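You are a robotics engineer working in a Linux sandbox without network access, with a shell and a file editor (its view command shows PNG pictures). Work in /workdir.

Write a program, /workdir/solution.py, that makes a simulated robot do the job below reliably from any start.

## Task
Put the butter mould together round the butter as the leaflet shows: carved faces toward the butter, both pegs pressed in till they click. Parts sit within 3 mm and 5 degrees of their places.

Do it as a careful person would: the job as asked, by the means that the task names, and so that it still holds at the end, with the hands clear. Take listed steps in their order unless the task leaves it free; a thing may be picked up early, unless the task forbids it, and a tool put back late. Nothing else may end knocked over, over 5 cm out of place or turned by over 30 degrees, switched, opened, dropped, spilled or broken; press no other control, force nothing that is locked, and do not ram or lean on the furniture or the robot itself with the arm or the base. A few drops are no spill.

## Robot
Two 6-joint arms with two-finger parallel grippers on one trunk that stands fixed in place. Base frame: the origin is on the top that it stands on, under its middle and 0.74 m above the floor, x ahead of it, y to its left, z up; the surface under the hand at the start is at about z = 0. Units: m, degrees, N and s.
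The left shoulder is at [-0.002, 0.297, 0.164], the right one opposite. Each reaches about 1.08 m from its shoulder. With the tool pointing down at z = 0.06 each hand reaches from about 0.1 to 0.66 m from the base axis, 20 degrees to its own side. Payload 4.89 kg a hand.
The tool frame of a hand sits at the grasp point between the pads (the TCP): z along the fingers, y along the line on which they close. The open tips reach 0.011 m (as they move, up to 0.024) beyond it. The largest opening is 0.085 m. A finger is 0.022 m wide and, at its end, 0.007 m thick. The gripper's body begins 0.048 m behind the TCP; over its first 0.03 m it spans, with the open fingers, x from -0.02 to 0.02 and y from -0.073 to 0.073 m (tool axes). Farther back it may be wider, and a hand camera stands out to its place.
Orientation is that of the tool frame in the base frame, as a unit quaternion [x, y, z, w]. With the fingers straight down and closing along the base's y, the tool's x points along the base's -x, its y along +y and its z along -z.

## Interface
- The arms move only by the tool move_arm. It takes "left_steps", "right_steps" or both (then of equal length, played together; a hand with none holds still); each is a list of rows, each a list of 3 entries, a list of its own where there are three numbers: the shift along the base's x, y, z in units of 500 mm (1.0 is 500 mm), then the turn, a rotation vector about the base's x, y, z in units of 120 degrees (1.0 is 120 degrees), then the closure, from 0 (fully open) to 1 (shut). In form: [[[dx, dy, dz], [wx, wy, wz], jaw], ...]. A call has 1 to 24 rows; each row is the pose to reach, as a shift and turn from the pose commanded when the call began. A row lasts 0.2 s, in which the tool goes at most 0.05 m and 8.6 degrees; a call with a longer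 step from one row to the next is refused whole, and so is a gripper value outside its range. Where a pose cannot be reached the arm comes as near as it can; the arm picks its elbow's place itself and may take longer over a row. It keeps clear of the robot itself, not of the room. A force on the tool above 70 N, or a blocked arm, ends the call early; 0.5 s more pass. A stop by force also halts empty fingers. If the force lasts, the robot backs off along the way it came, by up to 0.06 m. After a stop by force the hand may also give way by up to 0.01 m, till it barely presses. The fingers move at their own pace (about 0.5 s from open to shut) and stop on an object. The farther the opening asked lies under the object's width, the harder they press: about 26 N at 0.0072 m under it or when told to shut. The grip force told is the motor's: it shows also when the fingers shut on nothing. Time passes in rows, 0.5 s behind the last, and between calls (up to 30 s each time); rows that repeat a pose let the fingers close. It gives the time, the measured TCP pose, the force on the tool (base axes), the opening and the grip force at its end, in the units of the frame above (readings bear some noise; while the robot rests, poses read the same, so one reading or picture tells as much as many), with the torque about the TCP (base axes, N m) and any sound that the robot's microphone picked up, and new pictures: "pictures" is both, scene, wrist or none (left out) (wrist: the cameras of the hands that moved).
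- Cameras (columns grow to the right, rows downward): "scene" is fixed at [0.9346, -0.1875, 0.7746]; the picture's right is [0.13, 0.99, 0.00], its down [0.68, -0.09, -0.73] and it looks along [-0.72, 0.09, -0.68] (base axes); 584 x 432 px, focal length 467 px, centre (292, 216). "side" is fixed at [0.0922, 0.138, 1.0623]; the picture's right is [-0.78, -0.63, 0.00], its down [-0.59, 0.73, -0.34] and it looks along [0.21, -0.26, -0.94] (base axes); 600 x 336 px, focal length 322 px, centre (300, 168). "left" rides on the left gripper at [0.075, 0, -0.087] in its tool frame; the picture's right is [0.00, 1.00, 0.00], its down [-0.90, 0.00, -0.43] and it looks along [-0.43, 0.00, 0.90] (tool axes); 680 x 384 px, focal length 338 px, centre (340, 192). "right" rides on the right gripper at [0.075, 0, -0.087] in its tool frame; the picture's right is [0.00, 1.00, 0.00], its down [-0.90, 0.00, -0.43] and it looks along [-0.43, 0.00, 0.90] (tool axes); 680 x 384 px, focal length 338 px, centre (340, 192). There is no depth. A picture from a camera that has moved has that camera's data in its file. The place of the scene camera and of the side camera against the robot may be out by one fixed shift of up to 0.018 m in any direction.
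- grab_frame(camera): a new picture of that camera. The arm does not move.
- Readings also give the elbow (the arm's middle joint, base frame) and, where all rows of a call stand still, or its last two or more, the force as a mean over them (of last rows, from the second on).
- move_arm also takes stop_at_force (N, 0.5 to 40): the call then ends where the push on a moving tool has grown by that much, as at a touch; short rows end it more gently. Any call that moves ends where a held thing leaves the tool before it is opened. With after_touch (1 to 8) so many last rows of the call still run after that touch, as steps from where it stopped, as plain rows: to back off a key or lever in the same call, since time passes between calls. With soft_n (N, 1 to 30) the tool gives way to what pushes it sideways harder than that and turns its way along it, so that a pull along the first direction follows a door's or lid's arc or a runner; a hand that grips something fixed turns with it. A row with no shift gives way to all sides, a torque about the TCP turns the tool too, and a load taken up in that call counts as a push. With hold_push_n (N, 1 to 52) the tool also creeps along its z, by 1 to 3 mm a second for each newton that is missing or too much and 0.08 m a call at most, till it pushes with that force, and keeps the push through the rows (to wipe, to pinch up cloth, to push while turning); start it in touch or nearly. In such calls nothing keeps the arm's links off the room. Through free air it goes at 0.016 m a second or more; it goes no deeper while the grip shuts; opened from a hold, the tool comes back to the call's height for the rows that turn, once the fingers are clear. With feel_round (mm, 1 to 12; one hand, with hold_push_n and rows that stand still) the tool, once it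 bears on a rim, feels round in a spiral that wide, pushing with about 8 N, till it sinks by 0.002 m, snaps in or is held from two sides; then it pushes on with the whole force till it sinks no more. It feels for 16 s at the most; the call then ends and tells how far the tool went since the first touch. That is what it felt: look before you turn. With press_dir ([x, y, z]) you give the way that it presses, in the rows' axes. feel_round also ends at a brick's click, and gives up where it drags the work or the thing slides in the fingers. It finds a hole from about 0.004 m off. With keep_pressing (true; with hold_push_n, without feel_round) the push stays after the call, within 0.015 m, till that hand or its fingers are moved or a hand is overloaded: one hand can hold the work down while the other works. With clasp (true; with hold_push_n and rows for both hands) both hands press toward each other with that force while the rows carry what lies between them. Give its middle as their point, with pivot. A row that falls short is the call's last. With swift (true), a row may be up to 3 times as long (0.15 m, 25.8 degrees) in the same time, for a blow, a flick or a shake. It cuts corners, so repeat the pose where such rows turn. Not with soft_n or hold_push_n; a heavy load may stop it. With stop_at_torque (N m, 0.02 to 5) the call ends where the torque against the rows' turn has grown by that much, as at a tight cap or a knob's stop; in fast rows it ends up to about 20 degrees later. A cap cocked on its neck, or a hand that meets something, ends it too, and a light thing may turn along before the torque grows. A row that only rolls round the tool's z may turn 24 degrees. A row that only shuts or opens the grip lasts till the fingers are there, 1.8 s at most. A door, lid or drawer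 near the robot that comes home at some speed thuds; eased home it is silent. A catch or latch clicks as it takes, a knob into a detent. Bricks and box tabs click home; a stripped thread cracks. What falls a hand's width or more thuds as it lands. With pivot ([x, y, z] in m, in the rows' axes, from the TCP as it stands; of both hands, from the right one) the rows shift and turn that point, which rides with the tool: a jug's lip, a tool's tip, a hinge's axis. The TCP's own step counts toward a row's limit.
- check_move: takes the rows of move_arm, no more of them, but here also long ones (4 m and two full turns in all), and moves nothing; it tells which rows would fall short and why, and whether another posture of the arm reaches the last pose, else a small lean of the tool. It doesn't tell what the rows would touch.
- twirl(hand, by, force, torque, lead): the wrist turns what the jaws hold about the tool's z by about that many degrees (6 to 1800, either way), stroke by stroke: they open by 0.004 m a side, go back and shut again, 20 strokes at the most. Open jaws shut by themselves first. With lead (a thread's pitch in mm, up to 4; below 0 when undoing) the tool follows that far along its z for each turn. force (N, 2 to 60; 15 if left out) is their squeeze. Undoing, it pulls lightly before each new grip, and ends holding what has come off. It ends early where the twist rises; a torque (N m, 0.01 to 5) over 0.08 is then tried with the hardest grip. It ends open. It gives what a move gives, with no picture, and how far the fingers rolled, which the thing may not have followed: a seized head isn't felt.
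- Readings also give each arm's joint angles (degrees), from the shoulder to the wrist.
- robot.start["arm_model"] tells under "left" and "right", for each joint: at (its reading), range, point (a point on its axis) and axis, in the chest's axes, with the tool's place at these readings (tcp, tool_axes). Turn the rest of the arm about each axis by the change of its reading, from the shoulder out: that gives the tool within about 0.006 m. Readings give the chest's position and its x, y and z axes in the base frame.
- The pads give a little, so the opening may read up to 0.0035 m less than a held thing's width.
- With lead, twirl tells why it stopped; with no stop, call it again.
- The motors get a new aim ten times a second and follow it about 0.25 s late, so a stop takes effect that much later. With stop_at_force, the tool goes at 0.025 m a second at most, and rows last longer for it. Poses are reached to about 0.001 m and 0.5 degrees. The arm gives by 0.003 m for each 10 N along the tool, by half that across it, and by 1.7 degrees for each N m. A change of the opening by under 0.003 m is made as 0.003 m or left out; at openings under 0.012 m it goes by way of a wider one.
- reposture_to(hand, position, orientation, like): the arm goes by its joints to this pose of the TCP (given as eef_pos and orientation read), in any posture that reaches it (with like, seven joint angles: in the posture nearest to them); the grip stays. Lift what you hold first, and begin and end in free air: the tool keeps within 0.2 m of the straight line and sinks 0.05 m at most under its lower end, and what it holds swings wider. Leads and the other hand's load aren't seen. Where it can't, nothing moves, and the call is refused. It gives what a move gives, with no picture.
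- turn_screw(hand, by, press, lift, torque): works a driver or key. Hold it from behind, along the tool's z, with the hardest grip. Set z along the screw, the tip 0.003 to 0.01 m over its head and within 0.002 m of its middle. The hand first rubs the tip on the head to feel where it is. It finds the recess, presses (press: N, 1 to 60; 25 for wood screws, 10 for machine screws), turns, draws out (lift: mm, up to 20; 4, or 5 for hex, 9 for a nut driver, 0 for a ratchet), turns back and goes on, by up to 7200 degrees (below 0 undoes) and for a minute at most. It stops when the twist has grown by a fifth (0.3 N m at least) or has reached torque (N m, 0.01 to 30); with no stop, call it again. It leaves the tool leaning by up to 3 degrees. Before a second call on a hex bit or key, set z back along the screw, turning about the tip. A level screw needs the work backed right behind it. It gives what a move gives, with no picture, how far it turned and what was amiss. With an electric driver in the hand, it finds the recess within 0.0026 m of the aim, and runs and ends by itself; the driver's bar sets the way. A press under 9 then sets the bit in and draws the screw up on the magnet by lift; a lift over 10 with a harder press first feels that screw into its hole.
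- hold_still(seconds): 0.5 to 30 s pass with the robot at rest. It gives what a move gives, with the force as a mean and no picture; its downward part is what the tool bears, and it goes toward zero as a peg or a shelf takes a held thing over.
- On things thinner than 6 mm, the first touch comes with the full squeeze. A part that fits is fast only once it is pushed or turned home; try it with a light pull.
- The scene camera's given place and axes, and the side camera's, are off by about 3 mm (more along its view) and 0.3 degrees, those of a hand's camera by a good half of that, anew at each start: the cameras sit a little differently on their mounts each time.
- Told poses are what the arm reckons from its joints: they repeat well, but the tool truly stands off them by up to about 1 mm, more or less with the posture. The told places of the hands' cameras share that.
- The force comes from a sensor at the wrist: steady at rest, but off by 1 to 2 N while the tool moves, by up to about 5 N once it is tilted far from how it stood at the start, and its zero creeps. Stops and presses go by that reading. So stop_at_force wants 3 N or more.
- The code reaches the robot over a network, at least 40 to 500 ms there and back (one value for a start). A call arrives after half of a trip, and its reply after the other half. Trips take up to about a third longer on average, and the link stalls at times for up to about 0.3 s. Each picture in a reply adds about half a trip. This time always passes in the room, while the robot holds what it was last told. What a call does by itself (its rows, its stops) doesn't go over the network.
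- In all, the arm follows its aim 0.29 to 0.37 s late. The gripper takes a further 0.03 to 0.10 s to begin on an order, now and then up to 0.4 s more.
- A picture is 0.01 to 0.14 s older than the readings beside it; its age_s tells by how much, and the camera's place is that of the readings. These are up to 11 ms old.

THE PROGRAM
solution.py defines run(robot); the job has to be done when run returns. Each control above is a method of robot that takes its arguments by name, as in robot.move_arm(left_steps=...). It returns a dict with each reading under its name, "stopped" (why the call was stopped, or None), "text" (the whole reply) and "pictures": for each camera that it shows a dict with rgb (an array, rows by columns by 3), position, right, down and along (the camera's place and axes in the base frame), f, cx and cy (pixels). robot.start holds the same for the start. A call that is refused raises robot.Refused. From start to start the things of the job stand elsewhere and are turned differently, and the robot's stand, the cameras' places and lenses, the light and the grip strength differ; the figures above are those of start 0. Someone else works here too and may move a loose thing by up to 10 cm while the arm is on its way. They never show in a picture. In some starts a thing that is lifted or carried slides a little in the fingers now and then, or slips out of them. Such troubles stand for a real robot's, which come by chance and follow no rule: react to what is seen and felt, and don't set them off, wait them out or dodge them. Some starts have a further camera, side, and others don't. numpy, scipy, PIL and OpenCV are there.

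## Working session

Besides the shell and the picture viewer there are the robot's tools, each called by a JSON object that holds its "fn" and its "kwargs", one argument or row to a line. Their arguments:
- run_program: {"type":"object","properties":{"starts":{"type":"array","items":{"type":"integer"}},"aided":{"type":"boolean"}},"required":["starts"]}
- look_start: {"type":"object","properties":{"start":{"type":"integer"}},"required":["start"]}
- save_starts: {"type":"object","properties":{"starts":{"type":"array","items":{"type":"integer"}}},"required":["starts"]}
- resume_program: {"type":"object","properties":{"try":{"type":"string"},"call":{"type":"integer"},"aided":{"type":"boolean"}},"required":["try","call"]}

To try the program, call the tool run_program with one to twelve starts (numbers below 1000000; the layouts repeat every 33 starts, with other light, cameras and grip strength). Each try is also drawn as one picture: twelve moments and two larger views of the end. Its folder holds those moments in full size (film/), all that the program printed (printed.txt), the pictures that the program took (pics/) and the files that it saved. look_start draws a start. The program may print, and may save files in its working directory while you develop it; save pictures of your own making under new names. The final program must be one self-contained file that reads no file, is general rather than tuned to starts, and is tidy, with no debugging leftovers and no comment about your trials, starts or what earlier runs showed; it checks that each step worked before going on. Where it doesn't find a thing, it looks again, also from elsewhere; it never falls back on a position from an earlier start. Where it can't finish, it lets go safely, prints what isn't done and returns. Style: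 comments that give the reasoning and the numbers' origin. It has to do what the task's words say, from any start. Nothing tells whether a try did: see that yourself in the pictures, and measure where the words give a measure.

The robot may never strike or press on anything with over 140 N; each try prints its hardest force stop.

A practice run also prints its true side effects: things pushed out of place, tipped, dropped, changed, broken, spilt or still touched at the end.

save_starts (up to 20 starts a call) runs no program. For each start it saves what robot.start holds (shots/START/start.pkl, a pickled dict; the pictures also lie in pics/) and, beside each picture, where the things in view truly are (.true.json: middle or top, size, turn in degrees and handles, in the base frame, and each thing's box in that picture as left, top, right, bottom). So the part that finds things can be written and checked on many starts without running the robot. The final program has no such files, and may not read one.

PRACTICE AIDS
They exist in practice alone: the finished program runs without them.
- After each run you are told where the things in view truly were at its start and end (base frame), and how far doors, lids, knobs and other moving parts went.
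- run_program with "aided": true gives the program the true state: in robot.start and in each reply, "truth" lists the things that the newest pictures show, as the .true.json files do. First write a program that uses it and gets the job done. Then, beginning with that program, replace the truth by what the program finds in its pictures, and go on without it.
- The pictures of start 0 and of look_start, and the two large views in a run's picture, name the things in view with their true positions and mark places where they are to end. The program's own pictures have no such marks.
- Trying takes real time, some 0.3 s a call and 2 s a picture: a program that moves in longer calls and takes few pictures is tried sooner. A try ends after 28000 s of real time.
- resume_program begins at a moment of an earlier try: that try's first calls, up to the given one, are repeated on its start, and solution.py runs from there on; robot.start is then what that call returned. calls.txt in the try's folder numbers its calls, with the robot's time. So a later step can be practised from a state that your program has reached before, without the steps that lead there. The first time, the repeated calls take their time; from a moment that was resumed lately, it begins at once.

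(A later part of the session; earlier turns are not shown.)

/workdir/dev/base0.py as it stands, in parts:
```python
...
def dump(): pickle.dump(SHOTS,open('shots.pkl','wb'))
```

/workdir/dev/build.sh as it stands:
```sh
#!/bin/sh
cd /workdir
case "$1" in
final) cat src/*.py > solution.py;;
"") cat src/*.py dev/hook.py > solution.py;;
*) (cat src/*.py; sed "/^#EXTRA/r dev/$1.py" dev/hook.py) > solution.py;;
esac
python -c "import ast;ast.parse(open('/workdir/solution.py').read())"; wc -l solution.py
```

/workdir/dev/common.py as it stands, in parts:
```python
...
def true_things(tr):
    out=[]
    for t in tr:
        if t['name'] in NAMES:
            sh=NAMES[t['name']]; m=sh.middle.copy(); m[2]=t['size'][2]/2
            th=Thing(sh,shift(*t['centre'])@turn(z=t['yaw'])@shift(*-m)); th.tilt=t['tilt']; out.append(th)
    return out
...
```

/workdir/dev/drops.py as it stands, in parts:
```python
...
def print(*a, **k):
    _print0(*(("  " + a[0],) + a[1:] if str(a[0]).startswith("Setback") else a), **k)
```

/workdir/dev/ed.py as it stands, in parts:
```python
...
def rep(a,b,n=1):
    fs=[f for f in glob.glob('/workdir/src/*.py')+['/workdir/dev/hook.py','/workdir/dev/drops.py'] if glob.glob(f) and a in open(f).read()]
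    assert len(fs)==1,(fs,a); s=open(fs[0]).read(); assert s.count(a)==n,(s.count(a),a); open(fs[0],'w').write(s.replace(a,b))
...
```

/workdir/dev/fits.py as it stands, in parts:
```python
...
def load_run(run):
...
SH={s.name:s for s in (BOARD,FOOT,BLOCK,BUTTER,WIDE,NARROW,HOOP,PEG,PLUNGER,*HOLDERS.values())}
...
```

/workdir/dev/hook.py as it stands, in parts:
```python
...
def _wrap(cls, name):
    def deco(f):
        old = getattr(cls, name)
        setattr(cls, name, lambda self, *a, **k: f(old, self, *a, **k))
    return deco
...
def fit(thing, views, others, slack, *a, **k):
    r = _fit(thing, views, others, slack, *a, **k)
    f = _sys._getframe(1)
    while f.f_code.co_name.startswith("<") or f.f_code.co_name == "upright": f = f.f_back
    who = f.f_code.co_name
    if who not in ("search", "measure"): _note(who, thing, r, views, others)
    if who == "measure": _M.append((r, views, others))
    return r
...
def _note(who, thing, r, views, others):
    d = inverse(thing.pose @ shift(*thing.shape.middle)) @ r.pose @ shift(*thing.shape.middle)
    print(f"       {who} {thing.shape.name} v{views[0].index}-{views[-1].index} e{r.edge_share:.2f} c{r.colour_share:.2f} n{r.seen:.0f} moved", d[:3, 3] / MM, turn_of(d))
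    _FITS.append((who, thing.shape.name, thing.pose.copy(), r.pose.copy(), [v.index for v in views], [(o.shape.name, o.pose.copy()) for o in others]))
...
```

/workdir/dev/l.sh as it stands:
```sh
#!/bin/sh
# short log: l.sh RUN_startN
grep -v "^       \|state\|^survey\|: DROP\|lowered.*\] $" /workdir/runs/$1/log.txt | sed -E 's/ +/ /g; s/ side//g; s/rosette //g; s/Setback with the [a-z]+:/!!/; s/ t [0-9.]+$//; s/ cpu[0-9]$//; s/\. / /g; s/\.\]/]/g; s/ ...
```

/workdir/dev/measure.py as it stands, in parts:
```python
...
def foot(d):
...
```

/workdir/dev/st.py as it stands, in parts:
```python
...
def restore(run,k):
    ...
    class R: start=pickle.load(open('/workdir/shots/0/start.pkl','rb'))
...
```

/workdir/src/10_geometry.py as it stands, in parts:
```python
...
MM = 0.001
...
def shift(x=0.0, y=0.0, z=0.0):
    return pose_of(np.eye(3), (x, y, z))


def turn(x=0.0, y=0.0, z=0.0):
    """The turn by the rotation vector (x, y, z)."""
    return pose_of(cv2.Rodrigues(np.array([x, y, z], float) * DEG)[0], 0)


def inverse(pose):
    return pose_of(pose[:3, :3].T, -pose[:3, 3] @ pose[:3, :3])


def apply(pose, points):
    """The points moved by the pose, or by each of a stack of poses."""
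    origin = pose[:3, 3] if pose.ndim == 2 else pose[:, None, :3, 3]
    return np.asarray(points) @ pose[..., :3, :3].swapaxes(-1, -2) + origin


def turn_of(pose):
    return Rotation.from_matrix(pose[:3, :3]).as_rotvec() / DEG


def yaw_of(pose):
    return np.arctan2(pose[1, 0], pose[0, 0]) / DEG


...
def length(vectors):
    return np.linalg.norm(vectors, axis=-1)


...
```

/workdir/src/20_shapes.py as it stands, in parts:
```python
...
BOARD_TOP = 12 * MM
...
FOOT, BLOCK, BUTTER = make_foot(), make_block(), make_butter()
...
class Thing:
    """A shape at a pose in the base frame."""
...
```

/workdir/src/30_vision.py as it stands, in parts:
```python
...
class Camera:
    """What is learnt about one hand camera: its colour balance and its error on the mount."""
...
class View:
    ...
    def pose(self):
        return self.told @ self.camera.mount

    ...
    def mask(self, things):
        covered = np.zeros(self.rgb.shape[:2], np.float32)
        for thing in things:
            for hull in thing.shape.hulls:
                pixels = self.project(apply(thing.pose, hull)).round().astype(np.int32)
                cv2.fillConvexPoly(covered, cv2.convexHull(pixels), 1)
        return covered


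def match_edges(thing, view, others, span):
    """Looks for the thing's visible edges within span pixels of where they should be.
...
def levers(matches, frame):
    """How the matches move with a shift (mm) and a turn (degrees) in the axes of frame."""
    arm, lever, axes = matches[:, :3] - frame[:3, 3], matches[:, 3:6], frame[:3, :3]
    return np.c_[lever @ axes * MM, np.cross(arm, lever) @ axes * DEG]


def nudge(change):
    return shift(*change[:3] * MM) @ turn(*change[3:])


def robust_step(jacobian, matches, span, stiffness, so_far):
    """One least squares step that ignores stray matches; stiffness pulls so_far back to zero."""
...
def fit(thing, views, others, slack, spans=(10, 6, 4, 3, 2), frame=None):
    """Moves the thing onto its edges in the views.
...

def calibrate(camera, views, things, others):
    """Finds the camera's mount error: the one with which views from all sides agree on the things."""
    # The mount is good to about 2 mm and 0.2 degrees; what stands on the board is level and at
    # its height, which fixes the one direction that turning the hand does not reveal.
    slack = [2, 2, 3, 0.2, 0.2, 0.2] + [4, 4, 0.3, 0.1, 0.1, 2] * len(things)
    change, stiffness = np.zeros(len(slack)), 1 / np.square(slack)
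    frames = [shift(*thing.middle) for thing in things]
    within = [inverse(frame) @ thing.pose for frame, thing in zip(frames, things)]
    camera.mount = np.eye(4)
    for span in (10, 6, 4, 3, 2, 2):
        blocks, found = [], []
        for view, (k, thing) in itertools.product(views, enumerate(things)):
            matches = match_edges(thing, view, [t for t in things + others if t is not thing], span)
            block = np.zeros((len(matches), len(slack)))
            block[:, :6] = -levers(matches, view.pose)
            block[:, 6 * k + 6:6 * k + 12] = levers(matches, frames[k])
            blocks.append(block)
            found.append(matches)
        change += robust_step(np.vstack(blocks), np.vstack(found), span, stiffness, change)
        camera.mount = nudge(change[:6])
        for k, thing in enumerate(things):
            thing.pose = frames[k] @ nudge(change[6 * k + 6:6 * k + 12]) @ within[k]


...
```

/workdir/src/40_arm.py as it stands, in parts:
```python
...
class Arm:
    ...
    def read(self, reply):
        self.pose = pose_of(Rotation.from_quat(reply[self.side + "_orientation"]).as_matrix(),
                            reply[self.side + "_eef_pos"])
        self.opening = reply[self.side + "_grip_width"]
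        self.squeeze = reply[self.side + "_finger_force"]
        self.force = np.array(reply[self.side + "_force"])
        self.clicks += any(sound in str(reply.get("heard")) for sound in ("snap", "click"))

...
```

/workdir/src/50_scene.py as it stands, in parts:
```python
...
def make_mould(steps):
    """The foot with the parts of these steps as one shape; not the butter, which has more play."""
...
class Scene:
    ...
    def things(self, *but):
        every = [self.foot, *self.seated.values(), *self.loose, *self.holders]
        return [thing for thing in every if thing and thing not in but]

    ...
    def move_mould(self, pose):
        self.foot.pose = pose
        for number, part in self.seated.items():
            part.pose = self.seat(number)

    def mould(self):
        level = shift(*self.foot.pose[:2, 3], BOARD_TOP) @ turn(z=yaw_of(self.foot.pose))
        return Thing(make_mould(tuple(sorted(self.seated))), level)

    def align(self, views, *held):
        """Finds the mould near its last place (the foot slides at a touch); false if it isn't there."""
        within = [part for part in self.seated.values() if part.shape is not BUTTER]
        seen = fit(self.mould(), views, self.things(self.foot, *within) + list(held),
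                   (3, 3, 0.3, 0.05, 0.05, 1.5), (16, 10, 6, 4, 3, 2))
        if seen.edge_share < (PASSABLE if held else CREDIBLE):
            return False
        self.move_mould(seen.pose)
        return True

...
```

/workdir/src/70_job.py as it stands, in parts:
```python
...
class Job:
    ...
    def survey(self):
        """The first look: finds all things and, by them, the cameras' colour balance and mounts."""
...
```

```bash
cd /workdir; grep -A52 "PLAN s2 rosette" runs/022_start6/log.txt | grep -v "grip 5" | sed -E 's/ +/ /g' | cut -c1-100; echo; grep -A40 "PLAN s2 butter" runs/022_start11/log.txt | grep -v "grip 5" | sed -E 's/ +/ /g' | cut -c1-100 | head -24
```

```text
 PLAN s2 rosette block left cost 4.4 w55/73 tip [ 0. 0. 17.] lean 0>0 seat cpu1 t 158.6
 take rosette block v18-18 e0.88 c0.99 n72 moved [-0.3 0.3 -1.5] [ 0.3 -0.2 -0. ]
 take rosette block v18-19 e0.90 c0.98 n144 moved [-0.2 0.2 -2.6] [-0.2 0. -0.1]
 take rosette block v20-20 e0.83 c0.96 n72 moved [-0.6 -0. -3. ] [-0.1 0.3 0.1]
 grip 46.0 -> 54.8 F40.6 [-0.1 0. 0.2]
 align foot v21-21 e0.38 c0.87 n84 moved [-1.5 1.3 -0.1] [0. 0. 0.4]
 measure rosette block v21-21 e0.85 c0.81 n54 moved [-1.1 -0.2 -3. ] [-0.2 0.5 -0.2]
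 align foot v22-22 e0.47 c0.85 n103 moved [-1.7 -0.3 -0.1] [ 0. 0. -0.5]
 measure rosette block v22-22 e0.85 c0.78 n54 moved [ 0.1 0.1 -0.3] [-0.1 -0. 0. ]
 lowered 3.4 [-0.5 0. 1.1] 
 grip 61.0 -> 61.6 F0.0 [ 0.3 -0.4 0.3]
 state 3 t 197.0 shot 23
 align foot v23-24 e0.75 c0.81 n525 moved [ 3.2 -0.7 -1.5] [0. 0. 0.1]
 confirm rosette block v23-24 e0.89 c0.97 n109 moved [0.6 0.3 0.6] [ 0.1 -4.7 -0.2]
 PLAN s4 rosette block right cost 4.4 w55/73 tip [ 0. 0. 17.] lean 5>0 seat cpu1 t 223.0
 take rosette block v25-25 e0.92 c0.97 n72 moved [-0.1 -2.2 1. ] [-0.4 0.1 -0.2]
 take rosette block v25-26 e0.92 c0.95 n144 moved [ 0.1 -0.2 0.2] [-0.3 0.1 0. ]
 take rosette block v27-27 e0.80 c0.72 n72 moved [-0.1 0. -0.7] [ 0.1 -0. 0.1]
 grip 46.0 -> 54.8 F40.7 [0. 0.2 0.8]
 align foot v28-28 e0.53 c0.85 n83 moved [ 1.1 1.8 -0. ] [-0. 0. -0.2]
 measure rosette block v28-28 e0.84 c0.88 n53 moved [ 0.5 0.7 -1. ] [-0. -0.1 -0.1]
 align foot v29-29 e0.54 c0.85 n89 moved [ 1.7 0. -0.2] [-0. -0. -0.2]
 measure rosette block v29-29 e0.83 c0.88 n53 moved [-0.2 0.2 0.1] [ 0.1 -0.1 0. ]
 lowered 1.8 [1.1 1.6 0. ] 
 grip 61.0 -> 61.6 F0.0 [0.4 0.2 0.3]
 state 5 t 264.8 shot 30
 align foot v30-31 e0.72 c0.82 n554 moved [-1.8 0.8 -1. ] [ 0. -0. 0.2]
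 confirm rosette block v30-31 e0.87 c0.88 n96 moved [-1.8 0.9 -0.9] [0. 0.2 0.9]
 PLAN s6 butter left cost 5.0 w52/70 tip [ 1.3 0. 21.2] lean 17>15 seat cpu2 t 289.8
 take butter v32-32 e0.94 c1.00 n62 moved [ 3.1 -0.6 0.4] [-0.7 0.2 -0.3]
 take butter v32-33 e0.91 c0.99 n124 moved [-0.3 0. -2.9] [0. 0.9 0. ]
 take butter v34-34 e0.86 c0.82 n62 moved [ 0.4 0.1 -3.2] [-0.1 -0.3 -0.2]
 align foot v35-35 e0.41 c0.81 n137 moved [ 3.2 -1.5 -0.2] [-0. -0. 1.3]
 measure butter v35-35 e0.88 c0.86 n40 moved [-0.5 -0.4 -2.2] [-0.1 1. -0.3]
 align foot v36-36 e0.40 c0.81 n112 moved [-0.9 0.2 -0.1] [ 0. -0. -0.4]
 measure butter v36-36 e0.87 c0.84 n39 moved [-0.2 0.3 0. ] [-0. -0.2 -0.1]
 lowered -0.4 [-0.3 0.4 -1.5] 
 state 7 t 338.5 shot 37
 align foot v37-38 e0.76 c0.83 n597 moved [-3.3 -0.6 -0.5] [ 0. -0. -0.8]
 confirm butter v37-38 e0.93 c1.00 n128 moved [-0.1 -0.1 -1.3] [-0.5 0.1 0.2]
 confirm rosette block v37-38 e0.85 c0.86 n43 moved [-0.3 -0.3 0. ] [-1.4 -0.8 0.6]
 PLAN s8 butter right cost 2.7 w52/70 tip [ 0. 0. 18.] lean 1>0 seat cpu1 t 364.8
 take butter v39-39 e0.88 c1.00 n63 moved [1.2 2.2 0.7] [ 0.8 -0.3 0.2]
 take butter v39-40 e0.89 c1.00 n125 moved [ 0. -0.2 -0.2] [-0.1 0.3 -0.1]

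 PLAN s2 butter left cost 5.0 w52/70 tip [ 1.3 0. 21.2] lean 16>15 seat cpu2 t 141.7
 take butter v17-17 e0.94 c1.00 n62 moved [ 0.7 -1.1 -0.3] [-0.2 0.2 0. ]
 take butter v17-18 e0.95 c0.99 n124 moved [ 0.2 -0. -1.2] [-0. -0.1 -0.1]
 take butter v19-19 e0.84 c0.99 n62 moved [ 0.3 -0.1 -1.5] [-0. -0.1 -0.1]
 align foot v20-20 e0.62 c0.79 n112 moved [-3.6 -0.1 -0.4] [0. 0. 0.1]
 measure butter v20-20 e0.87 c0.88 n40 moved [ 0.1 -0.5 -1.6] [-0.1 -0.2 0.2]
 align foot v21-21 e0.60 c0.79 n112 moved [-0.2 0.1 -0.5] [ 0. 0. -0.1]
 measure butter v21-21 e0.87 c0.90 n40 moved [0.2 0.1 0.3] [-0. -0.1 0.1]
 lowered -0.1 [ 0.1 -0.9 -1. ] 
 state 3 t 187.7 shot 22
 align foot v22-23 e0.77 c0.78 n593 moved [ 3.9 0.1 -0.4] [ 0. -0. -0.]
 confirm butter v22-23 e0.96 c1.00 n124 moved [-1.1 -0.5 -0.1] [ 0.5 0. -0.1]
 confirm rosette block v22-23 e0.82 c0.78 n39 moved [-0.3 -0.5 0.3] [ 1. 1. -0.3]
 PLAN s4 butter right cost 2.7 w52/70 tip [ 0. 0. 18.] lean 0>0 seat cpu1 t 214.5
 take butter v24-24 e0.92 c1.00 n63 moved [0.5 1.1 0.1] [-0.8 -0.9 -0.1]
 take butter v24-25 e0.94 c1.00 n125 moved [-0. 0. -0.1] [ 0. 0.1 -0. ]
 take butter v26-26 e0.85 c1.00 n62 moved [-0.1 -0.1 -0.6] [ 0.1 1. -0. ]
 lowered 0.5 [ 0.2 -0.6 -0.5] 
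 state 5 t 248.3 shot 27
 align foot v27-28 e0.78 c0.76 n589 moved [-0.9 -1.2 -0.1] [ 0. 0. -0.1]
 confirm butter v27-28 e0.97 c1.00 n124 moved [-0.2 1.5 0.2] [ 0.1 -0. 0.2]
 confirm rosette block v27-28 e0.88 c0.66 n37 moved [-0.2 -0.4 0.4] [ 1.9 -0.7 -0.1]
 PLAN s6 wide side left cost 3.4 w10/28 tip [ 0. 0. 75.] lean 0>0 seat cpu2 t 274.4
```

```bash
cd /workdir; cat > dev/cal.py <<'EOF'
# compares the survey's mount with the one fitted on the truth over all close views
exec(open('/workdir/dev/st.py').read())
def true_mount(views,focal=False):
    cam=Camera(); cam.gain=views[0].camera.gain; f0=views[0].focal
    for v in views: v.camera=cam
    change=np.zeros(7); st=1/np.square([5,5,5,1,1,1,3 if focal else 1e-3])
    for span in (8,4,3,2,2):
        J=[];M=[]
        for v in views:
            T=[t for t in true_things(v.truth)]
            for t in T:
                if t.tilt>1 or t.shape is BUTTER: continue
                m=match_edges(t,v,[o for o in T if o is not t],span)
                if not len(m): continue
                loc=apply(inverse(v.pose),m[:,:3]); df=((loc*[1,1,0])@v.pose[:3,:3].T*m[:,3:6]).sum(1)*.01
                J.append(np.c_[-levers(m,v.pose),df]); M.append(m)
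        change+=robust_step(np.vstack(J),np.vstack(M),span,st,change); cam.mount=nudge(change[:6])
        for v in views: v.focal=f0*(1+change[6]/100)
    for v in views: v.focal=f0
    return change
if __name__=='__main__' and len(sys.argv)>1:
  np.set_printoptions(precision=2)
  for run in sorted(glob.glob('/workdir/runs/'+sys.argv[1]+'*')):
    V,F=load_run(run); R={}
    for side in ('left','right'):
        vs=[v for v in V if v.side==side]; m=vs[0].camera.mount; vs=vs[:5]+[v for v in vs if v.tag in('take','look_round')][:14]
        R[side]=true_mount(vs)
        print(run[-7:],side[0],'cal',(m[:3,3]/MM).round(1),turn_of(m),'true',R[side][:3].round(1),R[side][3:6],'f',true_mount(vs,True)[[2,6]],flush=True)
    pickle.dump(R,open('/tmp/mount_'+os.path.basename(run),'wb'))
EOF
timeout 570 python dev/cal.py 022 | sed -E 's/ +/ /g'
```

```text
start10 l cal [ 0. -2.7 -3.2] [ 0.03 -0.07 0. ] true [ 0.1 -2.3 -2.9] [ 0.06 -0.07 0. ] f [-2.69 -0.1 ]
start10 r cal [ 1.5 0.6 -0.5] [ 0. -0.13 0.15] true [ 1.5 2.1 -0.3] [ 0.32 -0.18 0.02] f [ 0.13 -0.16]
start11 l cal [-0.2 -0.3 0.2] [0.09 0.01 0.1 ] true [-0.6 -0.5 -0.4] [0.01 0.1 0.11] f [-1.16 0.24]
start11 r cal [-0.2 0.9 1.7] [-0.08 -0.03 0.04] true [0.5 2. 0.7] [-0.04 -0.05 0.01] f [ 2.12 -0.55]
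start12 l cal [-0.8 0.3 -2.6] [ 0.14 -0.03 -0.01] true [-0.5 0.2 -3.4] [ 0.09 -0.04 -0.06] f [-3.75 0.15]
start12 r cal [0.8 0.8 3.2] [-0.08 0. -0.13] true [ 1.5 -0.3 1.8] [-0.23 -0.02 -0.18] f [0.35 0.49]
start13 l cal [ 0.2 1.3 -0.7] [ 0.04 -0.22 0.17] true [ 0.8 0.7 -1.1] [-0.03 -0.25 0.1 ] f [-1.61 0.23]
start13 r cal [0.7 0.5 3.1] [ 0.03 -0.2 0.08] true [2. 0.7 2.2] [ 0.15 -0.11 -0.13] f [ 2.69 -0.22]
start14 l cal [ 1.6 -3. 2.7] [-0.17 0.12 0.07] true [ 2.9 -2.1 -0.7] [-0.09 -0.12 -0.19] f [ 2.87 -1.26]
start14 r cal [-0.7 0.2 -1.2] [-0.11 0.06 -0.01] true [-2.3 1.2 -3.9] [-0.01 0.34 0.14] f [-3.96 0.04]
start16 l cal [1. 0.5 0.2] [ 0.12 -0.14 0.16] true [-0.2 0.2 -1. ] [0.02 0.02 0.17] f [-1.96 0.4 ]
start16 r cal [0.7 0.7 2. ] [-0.12 0.08 0.14] true [0.2 0.5 1.4] [-0.16 0.19 0.05] f [ 1.8 -0.19]
start17 l cal [-0.8 0.2 -0.7] [-0.02 0.03 -0.01] true [-0.6 0.2 -0.7] [-0.03 -0.01 -0.04] f [-1.09 0.16]
start17 r cal [ 0. -1. 1.2] [ 0.02 -0.08 0.12] true [-0.1 -2. 0.8] [-0.12 -0.06 0.19] f [0.45 0.16]
start18 l cal [-0.3 -0.5 -1.3] [ 0.08 -0.07 0.04] true [-0.1 0.1 -1.5] [ 0.14 -0.06 0.02] f [-2.18 0.24]
start18 r cal [-0.9 0. 1.6] [-0.02 0.07 -0.13] true [-0.6 2. 1.4] [0.14 0.07 0.02] f [ 3.9 -0.99]
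start20 l cal [-0.2 0.4 -0.5] [ 0.09 0.09 -0.05] true [-0.9 -0.6 0.6] [0.04 0.13 0.02] f [ 1.52 -0.31]
start20 r cal [-2. -0.5 -3.1] [-0.04 -0.02 -0.13] true [-0.3 -0.9 -2.7] [ 0.23 -0.18 -0.17] f [-2.27 -0.16]
start21 l cal [-0.7 0.5 -1.2] [0.03 0. 0.06] true [-0.9 1. -2.3] [0.07 0.07 0.01] f [-3.36 0.43]
start21 r cal [-0.8 0. 3. ] [-0.15 -0.08 -0.02] true [-1.6 0.7 3.4] [-0.08 -0.03 0.16] f [3.11 0.1 ]
_start6 l cal [-0.3 1.7 -1.3] [ 0.14 -0.08 0.11] true [-0.7 2.1 -3.9] [0.04 0. 0.06] f [-5.19 0.48]
_start6 r cal [-0.5 -2.4 0.5] [-0.08 -0.17 0.06] true [ 0.2 -0.3 -1.9] [ 0.05 -0.05 -0.13] f [-0.76 -0.41]
_start8 l cal [-1.3 0.5 3.1] [ 0.17 -0.02 -0.05] true [-0.7 0.8 3. ] [ 0.22 -0.06 -0.08] f [2.22 0.32]
_start8 r cal [ 0.3 1. -3.3] [ 0.11 0.02 -0. ] true [ 0.4 0.4 -3.9] [ 0.14 0.05 -0.16] f [-3.55 -0.17]
```

```bash
cd /workdir; python - <<'EOF'
import glob,json,collections
c=collections.Counter()
for d in glob.glob('shots/*'):
    for f in glob.glob(d+'/**/*scene*.true.json',recursive=True):
        j=json.load(open(f)); j=j if isinstance(j,list) else j.get('things',j)
        for t in j:
            if 'foot' in t['name']: c[tuple(t['centre']),t['yaw']]+=1
print(c)
EOF
cat > /tmp/e.py <<'EOF'
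import sys; sys.path.insert(0,'/workdir/dev'); from ed import *
rep('''    frames = [shift(*thing.middle) for thing in things]
    within''','''    for thing in things:
        thing.pose = standing(thing.pose)
    frames = [shift(*thing.middle) for thing in things]
    within''')
rep('''[4, 4, 0.3, 0.1, 0.1, 2] * len(things)''','''[4, 4, 0.05, 0.1, 0.1, 2] * len(things)''')
rep('''def calibrate(camera''','''def standing(pose):
    """The pose, set upright on the board."""
    return shift(*pose[:2, 3], BOARD_TOP) @ turn(z=yaw_of(pose))


def calibrate(camera''')
rep('''        level = shift(*self.foot.pose[:2, 3], BOARD_TOP) @ turn(z=yaw_of(self.foot.pose))
        return Thing(make_mould(tuple(sorted(self.seated))), level)''','''        return Thing(make_mould(tuple(sorted(self.seated))), standing(self.foot.pose))''')
EOF
python /tmp/e.py
cat > dev/resurvey.py <<'EOF'
exec(open('/workdir/dev/st.py').read())
np.set_printoptions(precision=1); E=[]
for run in sorted(glob.glob('/workdir/runs/'+sys.argv[1]+'*')):
    V,F=load_run(run); V=V[:10]
    class R: start=pickle.load(open('/workdir/shots/0/start.pkl','rb'))
    job=Job(R); A={a.side:a for a in job.arms}; old={v.side:v.camera.mount for v in V}
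    for v in V: v.camera=A[v.side].camera
    job.tour=lambda: V; job.survey(); T=pickle.load(open('/tmp/mount_'+os.path.basename(run),'rb'))
    p=(0,0.03,0.14); e=[(apply(A[s].camera.mount,p)-apply(nudge(T[s][:6]),p))/MM for s in A]; e0=[(apply(old[s],p)-apply(nudge(T[s][:6]),p))/MM for s in A]; E+=[np.r_[a,b] for a,b in zip(e0,e)]
    pickle.dump({s:A[s].camera.mount for s in A},open('/tmp/newmount_'+os.path.basename(run),'wb'))
    print(run[-7:],*e0,'->',*e,' '.join(f"{t.quality:.2f}" for t in [job.scene.foot,job.scene.board]+job.scene.loose),flush=True)
print(np.mean(E,0),np.std(E,0))
EOF
timeout 570 python dev/resurvey.py 022 | sed -E 's/ +/ /g'
```

```text
Counter({((0.35, -0.135, 0.027), -90.0): 69, ((0.35, -0.085, 0.027), -90.0): 4})
start10 [ 0.1 -0.8 -0.4] [-0.1 -0.3 -0.3] -> [ 0.1 -0.9 -0.2] [-0.1 -0.3 -0. ] 0.58 0.66 0.91 0.85 0.90 0.87 0.85 0.85 0.85 0.88 0.78 0.89
start11 [-0.7 -1. 1. ] [ 0.2 -0. 0.7] -> [-0.7 -0.7 0.5] [0.1 0.1 0. ] 0.70 0.67 0.85 0.81 0.91 0.86 0.81 0.80 0.81 0.91 0.81 0.74
start12 [-0.8 0.8 1.4] [-0.2 -0. 0.8] -> [-0.8 0.8 1.1] [-0.3 0. 0.4] 0.60 0.67 0.90 0.83 0.87 0.84 0.83 0.84 0.84 0.90 0.82 0.87
start13 [-1.6 0.1 0.8] [-0.5 0.5 0.5] -> [-1.6 0.1 1.1] [-0.5 0.2 0.6] 0.62 0.57 0.82 0.70 0.77 0.70 0.68 0.74 0.75 0.73 0.62 0.62
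start14 [ 1. -0.8 2.7] [-0.8 -0.7 3.3] -> [1. 0.1 0.9] [-0.8 0.1 1.6] 0.61 0.70 0.88 0.89 0.94 0.89 0.87 0.85 0.83 0.91 0.82 0.85
start16 [0.1 0.1 0.7] [0.8 0.1 1.3] -> [0.1 0.3 0.1] [0.8 0.2 0.5] 0.63 0.69 0.89 0.88 0.90 0.86 0.85 0.85 0.79 0.82 0.78 0.80
start17 [0.1 0.7 0.4] [-0. -0. -0.] -> [0.1 0.6 0.5] [-0. -0. 0.] 0.75 0.69 0.88 0.89 0.94 0.88 0.88 0.86 0.80 0.89 0.76 0.78
start18 [-0.2 -1.6 0.2] [-0.2 -0.4 0.2] -> [-0.2 -1.3 -0.2] [-0.3 -0.2 -0.2] 0.71 0.69 0.89 0.87 0.83 0.89 0.87 0.85 0.80 0.86 0.77 0.80
start20 [-1.3 1.1 -0.6] [ 0.6 0.9 -1.1] -> [-1.2 0.4 0.7] [0.6 0.2 0.3] 0.66 0.71 0.88 0.87 0.91 0.86 0.83 0.82 0.82 0.89 0.75 0.86
start21 [ 0.8 -0.5 -0.4] [-0. -0.4 1. ] -> [ 0.8 -0.2 -0.9] [-0. -0.1 0.6] 0.70 0.64 0.87 0.88 0.93 0.87 0.87 0.79 0.78 0.82 0.74 0.77
_start6 [-1. -1.8 2.4] [ 0.1 -0.7 2.6] -> [-1.2 -0.9 0.2] [0.1 0.2 0.2] 0.64 0.60 0.82 0.71 0.85 0.72 0.67 0.69 0.64 0.77 0.65 0.77
_start8 [-0.3 0.6 0.6] [-0.5 -0.2 0. ] -> [-0.2 0.6 0.6] [-0.5 -0.3 0.1] 0.61 0.59 0.86 0.78 0.81 0.76 0.71 0.77 0.78 0.78 0.69 0.72
[-0.2 -0.2 0.7 -0.2 -0. 0.4] [0.6 0.7 1.1 0.6 0.5 0.5]
```

```bash
cd /workdir; python dev/fits.py 022_start11 /tmp/a.png 2 700 13 20
```

```text
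(no output)
```

View /tmp/a.png

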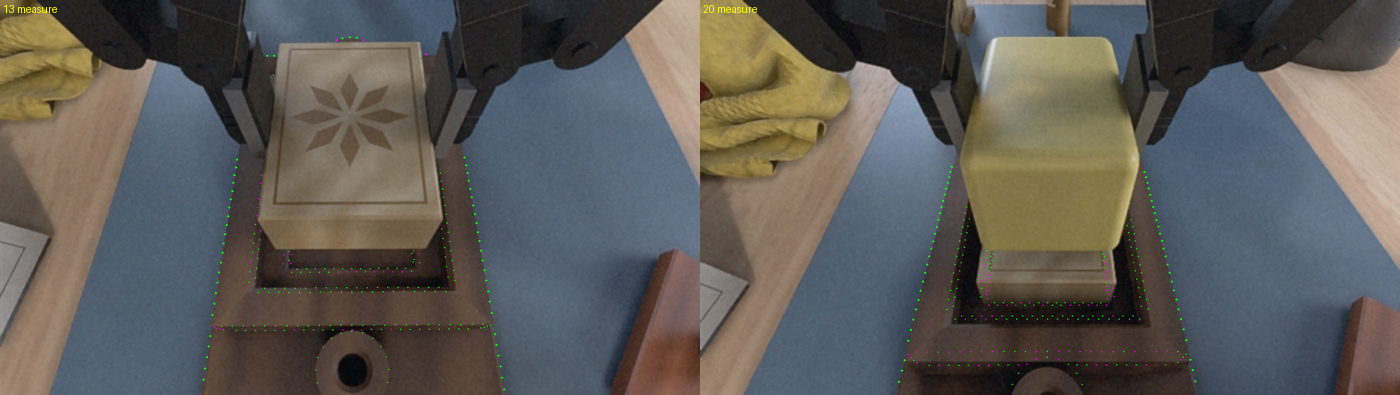

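```bash
cd /workdir; cat > dev/realign.py <<'EOF'
exec(open('/workdir/dev/st.py').read())
import collections
np.set_printoptions(precision=1); D=collections.defaultdict(list); rng=np.random.default_rng(0)
for run in sorted(glob.glob('/workdir/runs/'+sys.argv[1]+'*')):
    V,F=load_run(run); M=pickle.load(open('/tmp/newmount_'+os.path.basename(run),'rb')); S=pickle.load(open(run+'/states.pkl','rb'))
    for f in F:
        if f[0]!='measure': continue
        k=f[4][0]; v=V[k]; v.camera.mount=M[v.side]
        if not any(g[0]=='align' and g[4]==[k] for g in F): continue
        job=restore(os.path.basename(run),max(i for i,s in enumerate(S) if s['shot']<=k)); sc=job.scene
        T=true_things(v.truth); foot=[t for t in T if t.shape is FOOT]
        if not foot: continue
        true=max((foot[0].pose@s for s in FOOT.alike),key=lambda p:p[:3,0]@sc.foot.pose[:3,0])
        held=Thing(SH[f[1]],f[3]); sc.loose.remove(min([p for p in sc.loose if p.shape is held.shape],key=lambda p:-min([length(p.middle-t.middle) for t in T if t.shape is p.shape] or [0])))
        held=fit(held,[v],sc.things(),(2,2,2,1,1,1),(8,4,3))
        sc.move_mould(true@shift(*rng.normal(0,.8*MM,2))@turn(z=rng.normal(0,.3)))
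        within=[p for p in sc.seated.values() if p.shape is not BUTTER]; oth=sc.things(sc.foot,*within)+[held]
        rs=[fit(sc.mould(),[v],oth,(3,3,.3,.05,.05,1.5),sp) for sp in ((16,10,6,4,3,2),(4,4,3,2))]
        rs.append(max(rs,key=lambda r:r.edge_share+.05*(r is rs[1])))
        D[f[1]].append([np.r_[(inverse(true)@r.pose)[:2,3]/MM,yaw_of(inverse(true)@r.pose),r.edge_share*10] for r in rs])
        v.__dict__.pop('belief',0); v.__dict__.pop('tones',0)
for k,a in D.items():
    a=np.array(a); print(k,len(a))
    for i,n in enumerate(('wide','narrow','best')): print('   ',n,'rms',np.sqrt((a[:,i,:3]**2).mean(0)),'max',abs(a[:,i,:3]).max(0),'share',a[:,i,3].min().round(1),a[:,i,3].mean().round(1))
EOF
timeout 570 python dev/realign.py 022
```

```text
rosette block 28
    wide rms [0.5 0.6 0.1] max [1.  1.2 0.3] share 7.1 8.0
    narrow rms [0.6 0.7 0.1] max [2.2 1.7 0.3] share 2.2 7.6
    best rms [0.5 0.6 0.1] max [1.  1.2 0.3] share 7.1 8.0
butter 24
    wide rms [1.7 0.7 0.1] max [4.8 1.1 0.1] share 6.0 7.7
    narrow rms [0.5 0.7 0.1] max [1.1 1.1 0.2] share 6.0 7.8
    best rms [0.5 0.7 0.1] max [1.1 1.1 0.2] share 6.0 7.8
wide side 66
    wide rms [0.6 0.8 0.3] max [1.7 2.2 1.2] share 5.8 7.5
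    narrow rms [0.6 0.7 0.3] max [1.6 1.9 0.6] share 3.9 7.3
    best rms [0.6 0.8 0.3] max [1.6 2.2 0.6] share 6.0 7.5
narrow side 58
    wide rms [0.8 1.1 0.2] max [1.9 2.3 0.6] share 6.5 7.8
    narrow rms [0.8 1.  0.2] max [2.  2.  0.4] share 6.7 7.8
    best rms [0.8 1.  0.2] max [2.  2.  0.4] share 6.7 7.8
hoop 24
    wide rms [0.9 1.  0.4] max [1.8 2.1 0.9] share 3.9 6.3
    narrow rms [0.9 0.8 0.3] max [1.8 1.6 0.6] share 2.7 6.1
    best rms [0.8 0.9 0.3] max [1.8 1.6 0.6] share 3.7 6.4
peg 48
    wide rms [0.9 1.2 0.3] max [1.9 2.3 0.7] share 6.7 8.1
    narrow rms [0.9 1.2 0.3] max [1.9 2.2 0.7] share 6.7 8.1
    best rms [0.9 1.2 0.3] max [1.9 2.2 0.7] share 6.7 8.1
plunger 24
    wide rms [0.7 0.8 0.2] max [1.2 2.2 0.5] share 6.9 7.9
    narrow rms [0.6 0.8 0.2] max [1.2 2.2 0.5] share 6.0 7.9
    best rms [0.7 0.8 0.2] max [1.2 2.2 0.5] share 6.9 7.9
```

```bash
cd /workdir; cat > /tmp/e.py <<'EOF'
import sys; sys.path.insert(0,'/workdir/dev'); from ed import *
rep('''        seen = fit(self.mould(), views, self.things(self.foot, *within) + list(held),
                   (3, 3, 0.3, 0.05, 0.05, 1.5), (16, 10, 6, 4, 3, 2))
''','''        others = self.things(self.foot, *within) + list(held)
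        near, far = (fit(self.mould(), views, others, (3, 3, 0.3, 0.05, 0.05, 1.5), spans)
                     for spans in ((4, 4, 3, 2), (16, 10, 6, 4, 3, 2)))
        # A wide search may take one of the many parallel edges for the next, so it must do better.
        seen = far if far.edge_share > near.edge_share + 0.05 else near
''')
EOF
python /tmp/e.py; python - <<'EOF'
s=open('/workdir/dev/hook.py').read()
s=s.replace('''    if who not in ("search", "measure"): _note''','''    if who == "align": _A.append((thing, r, views, others))
    if who not in ("search", "measure", "align"): _note''')
s=s.replace('''_M = []
''','''_M = []; _A = []
@_wrap(Scene, "align")
def _(old, self, *a):
    _A.clear(); r = old(self, *a); _note("align", *_A[int(_A[1][1].edge_share > _A[0][1].edge_share + .05)]); return r
''',1)
open('/workdir/dev/hook.py','w').write(s)
EOF
dev/build.sh drops
```

```text
2046 solution.py
```

{"fn": "run_program", "kwargs": {
  "starts": [22,23,24,25,26,28],
  "aided": true
}}

```text
start 22: the program ran to its end; ended at 1765 s after 942 calls; force stops 0; side effects: none; picture: runs/023_start22/film.png
truly, at the start (base frame, m): carved rosette block middle [0.148, -0.191, 0.025], turned 31.0 degrees; cold butter pat middle [0.237, -0.314, 0.035], turned 93.0 degrees; wide mould side middle [0.448, 0.065, 0.057], turned -90.0 degrees; wide mould side middle [0.363, 0.125, 0.057], turned -90.0 degrees; narrow mould side middle [0.448, -0.315, 0.057], turned -90.0 degrees; narrow mould side middle [0.448, -0.415, 0.057], turned -90.0 degrees; mould hoop middle [0.185, 0.153, 0.02], turned -48.0 degrees; butter plunger middle [0.174, -0.023, 0.044], turned 63.0 degrees; locking peg middle [0.34, -0.315, 0.064], turned -90.0 degrees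; locking peg middle [0.34, -0.415, 0.064], turned -90.0 degrees; butter mould leaflet middle [0.609, 0.099, 0.133], turned -87.0 degrees; folded green t-shirt middle [0.595, -0.62, 0.031], turned 91.0 degrees; folded blue t-shirt middle [0.585, -0.624, 0.01], turned 89.0 degrees; yellow t-shirt middle [0.608, -0.295, 0.032], its own corners (two of the hem, then the upper outer ends) [[0.547, -0.298, 0.002], [0.601, -0.293, 0.001], [0.642, -0.396, 0.001], [0.558, -0.217, 0.001]], the middle of its top edge [0.691, -0.304, 0.003], 19% lying open; butter mould foot middle [0.35, -0.135, 0.027], turned -90.0 degrees; blue dairy board middle [0.32, -0.135, 0.018], turned -90.0 degrees
truly, at the end (base frame, m): carved rosette block middle [0.362, -0.135, 0.039], turned 90.0 degrees; cold butter pat middle [0.362, -0.135, 0.077], turned 89.0 degrees; wide mould side middle [0.398, -0.134, 0.075], turned -90.0 degrees; wide mould side middle [0.326, -0.135, 0.075], turned 90.0 degrees; narrow mould side middle [0.362, -0.089, 0.075], turned 0.0 degrees; narrow mould side middle [0.362, -0.181, 0.075], turned -179.0 degrees; mould hoop middle [0.362, -0.135, 0.098], turned 90.0 degrees; butter plunger middle [0.174, -0.023, 0.044], turned 63.0 degrees; locking peg middle [0.363, -0.213, 0.076], turned -113.0 degrees; locking peg middle [0.362, -0.057, 0.076], turned -173.0 degrees
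GIVE UP 9
Not done: plunger

start 23: the program ran to its end; ended at 1556 s after 769 calls; force stops 0; side effects: none; picture: runs/023_start23/film.png
truly, at the start (base frame, m): carved rosette block middle [0.219, -0.268, 0.027], turned 81.0 degrees; cold butter pat middle [0.254, -0.369, 0.035], turned 12.0 degrees; wide mould side middle [0.448, 0.065, 0.057], turned -90.0 degrees; wide mould side middle [0.363, 0.125, 0.057], turned -90.0 degrees; narrow mould side middle [0.448, -0.315, 0.057], turned -90.0 degrees; narrow mould side middle [0.448, -0.415, 0.057], turned -90.0 degrees; mould hoop middle [0.25, 0.131, 0.02], turned -180.0 degrees; butter plunger middle [0.181, 0.003, 0.044], turned 179.0 degrees; locking peg middle [0.34, -0.315, 0.064], turned -90.0 degrees; locking peg middle [0.34, -0.415, 0.064], turned -90.0 degrees; butter mould leaflet middle [0.611, 0.059, 0.133], turned -94.0 degrees; butter mould foot middle [0.35, -0.135, 0.027], turned -90.0 degrees; yellow t-shirt middle [0.608, -0.295, 0.032], its own corners (two of the hem, then the upper outer ends) [[0.547, -0.298, 0.002], [0.601, -0.293, 0.001], [0.642, -0.396, 0.001], [0.558, -0.217, 0.001]], the middle of its top edge [0.691, -0.304, 0.003], 19% lying open; folded green t-shirt middle [0.595, -0.62, 0.031], turned 91.0 degrees; blue dairy board middle [0.32, -0.135, 0.018], turned -90.0 degrees; folded blue t-shirt middle [0.585, -0.624, 0.01], turned 89.0 degrees
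truly, at the end (base frame, m): carved rosette block middle [0.35, -0.134, 0.039], turned 90.0 degrees; cold butter pat middle [0.35, -0.134, 0.077], turned -90.0 degrees; wide mould side middle [0.386, -0.135, 0.075], turned -90.0 degrees; wide mould side middle [0.315, -0.135, 0.075], turned 90.0 degrees; narrow mould side middle [0.35, -0.089, 0.075], turned 0.0 degrees; narrow mould side middle [0.351, -0.18, 0.075], turned 180.0 degrees; mould hoop middle [0.25, 0.131, 0.02], turned -180.0 degrees; butter plunger middle [0.351, -0.134, 0.131], turned -90.0 degrees; locking peg middle [0.217, -0.135, 0.02], turned -179.0 degrees; locking peg middle [0.34, -0.415, 0.064], turned -90.0 degrees
GIVE UP 2
Not done: hoop, peg, peg

start 24: the program ran to its end; ended at 2353 s after 1210 calls; force stops 0; side effects: none; picture: runs/023_start24/film.png
truly, at the start (base frame, m): carved rosette block middle [0.186, -0.207, 0.027], turned 147.0 degrees; cold butter pat middle [0.174, -0.308, 0.035], turned 36.0 degrees; wide mould side middle [0.448, 0.065, 0.057], turned -90.0 degrees; wide mould side middle [0.363, 0.125, 0.057], turned -90.0 degrees; narrow mould side middle [0.448, -0.315, 0.057], turned -90.0 degrees; narrow mould side middle [0.448, -0.415, 0.057], turned -90.0 degrees; mould hoop middle [0.207, 0.099, 0.02], turned 3.0 degrees; butter plunger middle [0.192, -0.069, 0.044], turned 2.0 degrees; locking peg middle [0.34, -0.315, 0.064], turned -90.0 degrees; locking peg middle [0.34, -0.415, 0.064], turned -90.0 degrees; butter mould leaflet middle [0.618, 0.064, 0.133], turned -92.0 degrees; folded green t-shirt middle [0.595, -0.62, 0.031], turned 91.0 degrees; folded blue t-shirt middle [0.585, -0.624, 0.01], turned 89.0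 degrees; yellow t-shirt middle [0.608, -0.295, 0.032], its own corners (two of the hem, then the upper outer ends) [[0.547, -0.298, 0.002], [0.601, -0.293, 0.001], [0.642, -0.396, 0.001], [0.558, -0.217, 0.001]], the middle of its top edge [0.691, -0.304, 0.003], 19% lying open; butter mould foot middle [0.35, -0.135, 0.027], turned -90.0 degrees; blue dairy board middle [0.32, -0.135, 0.018], turned -90.0 degrees
truly, at the end (base frame, m): carved rosette block middle [0.35, -0.135, 0.039], turned 91.0 degrees; cold butter pat middle [0.351, -0.134, 0.077], turned 90.0 degrees; wide mould side middle [0.387, -0.135, 0.075], turned -90.0 degrees; wide mould side middle [0.314, -0.135, 0.075], turned 90.0 degrees; narrow mould side middle [0.35, -0.09, 0.075], turned 0.0 degrees; narrow mould side middle [0.351, -0.181, 0.075], turned -179.0 degrees; mould hoop middle [0.35, -0.135, 0.098], turned 90.0 degrees; butter plunger middle [0.35, -0.135, 0.131], turned -90.0 degrees; locking peg middle [0.35, -0.057, 0.076], turned 32.0 degrees; locking peg middle [0.35, -0.213, 0.076], turned 65.0 degrees; folded green t-shirt middle [0.595, -0.62, 0.031], turned 91.0 degrees; folded blue t-shirt middle [0.585, -0.624, 0.01], turned 89.0 degrees
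The mould is put together.

start 25: the program ran to its end; ended at 1391 s after 652 calls; force stops 0; side effects: none; picture: runs/023_start25/film.png
truly, at the start (base frame, m): carved rosette block middle [0.176, -0.178, 0.027], turned -5.0 degrees; cold butter pat middle [0.182, -0.294, 0.035], turned 77.0 degrees; wide mould side middle [0.448, 0.065, 0.057], turned -90.0 degrees; wide mould side middle [0.363, 0.125, 0.057], turned -90.0 degrees; narrow mould side middle [0.448, -0.315, 0.057], turned -90.0 degrees; narrow mould side middle [0.448, -0.415, 0.057], turned -90.0 degrees; mould hoop middle [0.259, 0.085, 0.02], turned 103.0 degrees; butter plunger middle [0.182, -0.081, 0.044], turned 12.0 degrees; locking peg middle [0.34, -0.315, 0.064], turned -90.0 degrees; locking peg middle [0.34, -0.415, 0.064], turned -90.0 degrees; butter mould leaflet middle [0.607, 0.133, 0.133], turned -86.0 degrees; yellow t-shirt middle [0.608, -0.295, 0.032], its own corners (two of the hem, then the upper outer ends) [[0.547, -0.298, 0.002], [0.601, -0.292, 0.001], [0.642, -0.396, 0.001], [0.558, -0.217, 0.001]], the middle of its top edge [0.691, -0.304, 0.003], 19% lying open; folded green t-shirt middle [0.595, -0.62, 0.031], turned 91.0 degrees; folded blue t-shirt middle [0.585, -0.624, 0.01], turned 89.0 degrees; butter mould foot middle [0.35, -0.135, 0.027], turned -90.0 degrees; blue dairy board middle [0.32, -0.135, 0.018], turned -90.0 degrees
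truly, at the end (base frame, m): carved rosette block middle [0.35, -0.136, 0.039], turned -90.0 degrees; cold butter pat middle [0.35, -0.135, 0.077], turned 90.0 degrees; wide mould side middle [0.386, -0.135, 0.075], turned -91.0 degrees; wide mould side middle [0.314, -0.134, 0.075], turned 90.0 degrees; narrow mould side middle [0.351, -0.089, 0.075], turned 0.0 degrees; narrow mould side middle [0.349, -0.181, 0.075], turned 180.0 degrees; mould hoop middle [0.35, -0.135, 0.098], turned 90.0 degrees; butter plunger middle [0.35, -0.135, 0.131], turned 90.0 degrees; locking peg middle [0.35, -0.213, 0.076], turned -34.0 degrees; locking peg middle [0.35, -0.057, 0.076], turned -95.0 degrees
The mould is put together.

start 26: the program ran to its end; ended at 2835 s after 1103 calls; force stops 0; side effects: none; picture: runs/023_start26/film.png
truly, at the start (base frame, m): carved rosette block middle [0.155, -0.228, 0.026], turned 149.0 degrees; cold butter pat middle [0.264, -0.293, 0.035], turned 180.0 degrees; wide mould side middle [0.448, 0.065, 0.057], turned -90.0 degrees; wide mould side middle [0.363, 0.125, 0.057], turned -90.0 degrees; narrow mould side middle [0.448, -0.315, 0.057], turned -90.0 degrees; narrow mould side middle [0.448, -0.415, 0.057], turned -90.0 degrees; mould hoop middle [0.197, 0.136, 0.02], turned -77.0 degrees; butter plunger middle [0.227, -0.113, 0.044], turned 4.0 degrees; locking peg middle [0.34, -0.315, 0.064], turned -90.0 degrees; locking peg middle [0.34, -0.415, 0.064], turned -90.0 degrees; butter mould leaflet middle [0.614, 0.133, 0.133], turned -84.0 degrees; yellow t-shirt middle [0.608, -0.295, 0.032], its own corners (two of the hem, then the upper outer ends) [[0.547, -0.298, 0.002], [0.601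, -0.292, 0.001], [0.642, -0.396, 0.001], [0.558, -0.217, 0.001]], the middle of its top edge [0.691, -0.304, 0.003], 19% lying open; folded green t-shirt middle [0.595, -0.62, 0.031], turned 91.0 degrees; butter mould foot middle [0.35, -0.135, 0.027], turned -90.0 degrees; folded blue t-shirt middle [0.585, -0.624, 0.01], turned 89.0 degrees; blue dairy board middle [0.32, -0.135, 0.018], turned -90.0 degrees
truly, at the end (base frame, m): carved rosette block middle [0.35, -0.135, 0.039], turned -90.0 degrees; cold butter pat middle [0.35, -0.136, 0.077], turned 90.0 degrees; wide mould side middle [0.386, -0.135, 0.075], turned -90.0 degrees; wide mould side middle [0.314, -0.135, 0.075], turned 90.0 degrees; narrow mould side middle [0.417, -0.158, 0.035], turned -9.0 degrees; narrow mould side middle [0.448, -0.415, 0.057], turned -90.0 degrees; mould hoop middle [0.197, 0.136, 0.02], turned -77.0 degrees; butter plunger middle [0.35, -0.135, 0.131], turned 90.0 degrees; locking peg middle [0.34, -0.315, 0.064], turned -90.0 degrees; locking peg middle [0.34, -0.415, 0.064], turned -90.0 degrees
GIVE UP 4
GIVE UP 5
Not done: narrow side, narrow side, hoop, peg, peg

start 28: the program ran to its end; ended at 1861 s after 805 calls; force stops 0; side effects: none; picture: runs/023_start28/film.png
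truly, at the start (base frame, m): carved rosette block middle [0.264, -0.328, 0.027], turned -34.0 degrees; cold butter pat middle [0.297, -0.492, 0.032], turned 103.0 degrees; wide mould side middle [0.448, 0.065, 0.057], turned -90.0 degrees; wide mould side middle [0.363, 0.125, 0.057], turned -90.0 degrees; narrow mould side middle [0.448, -0.315, 0.057], turned -90.0 degrees; narrow mould side middle [0.448, -0.415, 0.057], turned -90.0 degrees; mould hoop middle [0.235, 0.095, 0.02], turned -90.0 degrees; butter plunger middle [0.178, -0.059, 0.044], turned 115.0 degrees; locking peg middle [0.34, -0.315, 0.064], turned -90.0 degrees; locking peg middle [0.34, -0.415, 0.064], turned -90.0 degrees; butter mould foot middle [0.35, -0.135, 0.027], turned -90.0 degrees; blue dairy board middle [0.32, -0.135, 0.018], turned -90.0 degrees; butter mould leaflet middle [0.613, 0.15, 0.133], turned -93.0 degrees; folded green t-shirt middle [0.595, -0.62, 0.031], turned 91.0 degrees; folded blue t-shirt middle [0.585, -0.624, 0.01], turned 89.0 degrees
truly, at the end (base frame, m): carved rosette block middle [0.351, -0.134, 0.039], turned -90.0 degrees; cold butter pat middle [0.352, -0.133, 0.077], turned -90.0 degrees; wide mould side middle [0.387, -0.135, 0.075], turned -90.0 degrees; wide mould side middle [0.315, -0.134, 0.075], turned 89.0 degrees; narrow mould side middle [0.351, -0.088, 0.075], turned 0.0 degrees; narrow mould side middle [0.351, -0.18, 0.075], turned -180.0 degrees; mould hoop middle [0.351, -0.134, 0.098], turned 90.0 degrees; butter plunger middle [0.352, -0.134, 0.131], turned 90.0 degrees; locking peg middle [0.351, -0.212, 0.076], turned -100.0 degrees; locking peg middle [0.351, -0.056, 0.076], turned 140.0 degrees
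The mould is put together.
```

```bash
cd /workdir; dev/l.sh 023_start22 120 | grep -v snap | tail -32; grep "^survey" runs/023_start22/log.txt | cut -c1-130
```

```text
 DROP peg 12 12 [362 -214 230.4]
 found peg [356.9 -212.5 77.3] up [1.1 -0.5 9.9] yaw -168 q0.66
 PLAN s36 peg right cost 5.4 w22/40 tip [0 0 85] lean 7>0 seat
 !! the peg is not where it was seen
 found peg [361.8 -213.6 77.1] up [-0 -0 10] yaw -52 q0.85
 DROP peg 9 23 [346.5 -302.2 172.4]
 found peg [395 -266.3 20.7] up [-0.2 -10 0.7] yaw -57 q0.79
 PLAN s41 peg right cost 16.6 w22/29 tip [0 2.8 95.8] lean 41>45 seat
 !! the fingers missed the peg
 found peg [384.3 -254.5 20.9] up [9.8 2 0.8] yaw 117 q0.80
 PLAN s43 peg right cost 19.5 w22/40 tip [0 0.9 93.5] lean 26>60 seat
 REPLY right {'stopped': 'ng left the tool'} [438.2 -247.6 52.7] [2.6 1 7.8] 12.2
 REPLY right {'stopped': 'ng left the tool'} [437.6 -248.2 51.6] [2.5 -0.1 3 ] 15.0
 !! the fingers missed the peg
 found peg [381.2 -244.5 20.7] up [-4.3 9 0.7] yaw 81 q0.80
 PUSH False [455.4 -288 180.6]
 !! no hand could grip the peg as it lay
 PLAN s46 peg right cost 18.5 w22/40 tip [0 0.9 93.5] lean 26>60 seat
 REPLY right {'stopped': 'ng left the tool'} [435 -252.6 54.5] [1.3 -0.3 2.1] 13.6
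 !! the fingers missed the peg
 found peg [378.7 -246 21.3] up [2.3 -9.7 0.6] yaw -98 q0.80
 PLAN s48 peg right cost 20.3 w22/40 tip [0 0.9 93.5] lean 26>60 seat
 REPLY right {'stopped': 'ng left the tool'} [432.2 -251.5 54.7] [1.3 0.9 1.1] 12.9
 !! the fingers missed the peg
 found peg [375.1 -251.6 21.2] up [0.1 10 0.7] yaw 81 q0.79
 PUSH False [443.2 -201 180.3]
 !! no hand could grip the peg as it lay
 PLAN s51 peg left cost 18.1 w22/29 tip [-0 -6.8 94.8] lean 26>60 seat
 lowered 13.9 [1.5 0.9 -1.6] BLOCKED
GIVE UP 9
Not done: plunger
cpu 297
survey foot0.64 boar0.71 hoop0.90 plun0.89 butt0.94 peg0.89 peg0.89 wide0.87 wide0.87 narr0.89 narr0.81 rose0.78 [ 318.8 -134.7   
```

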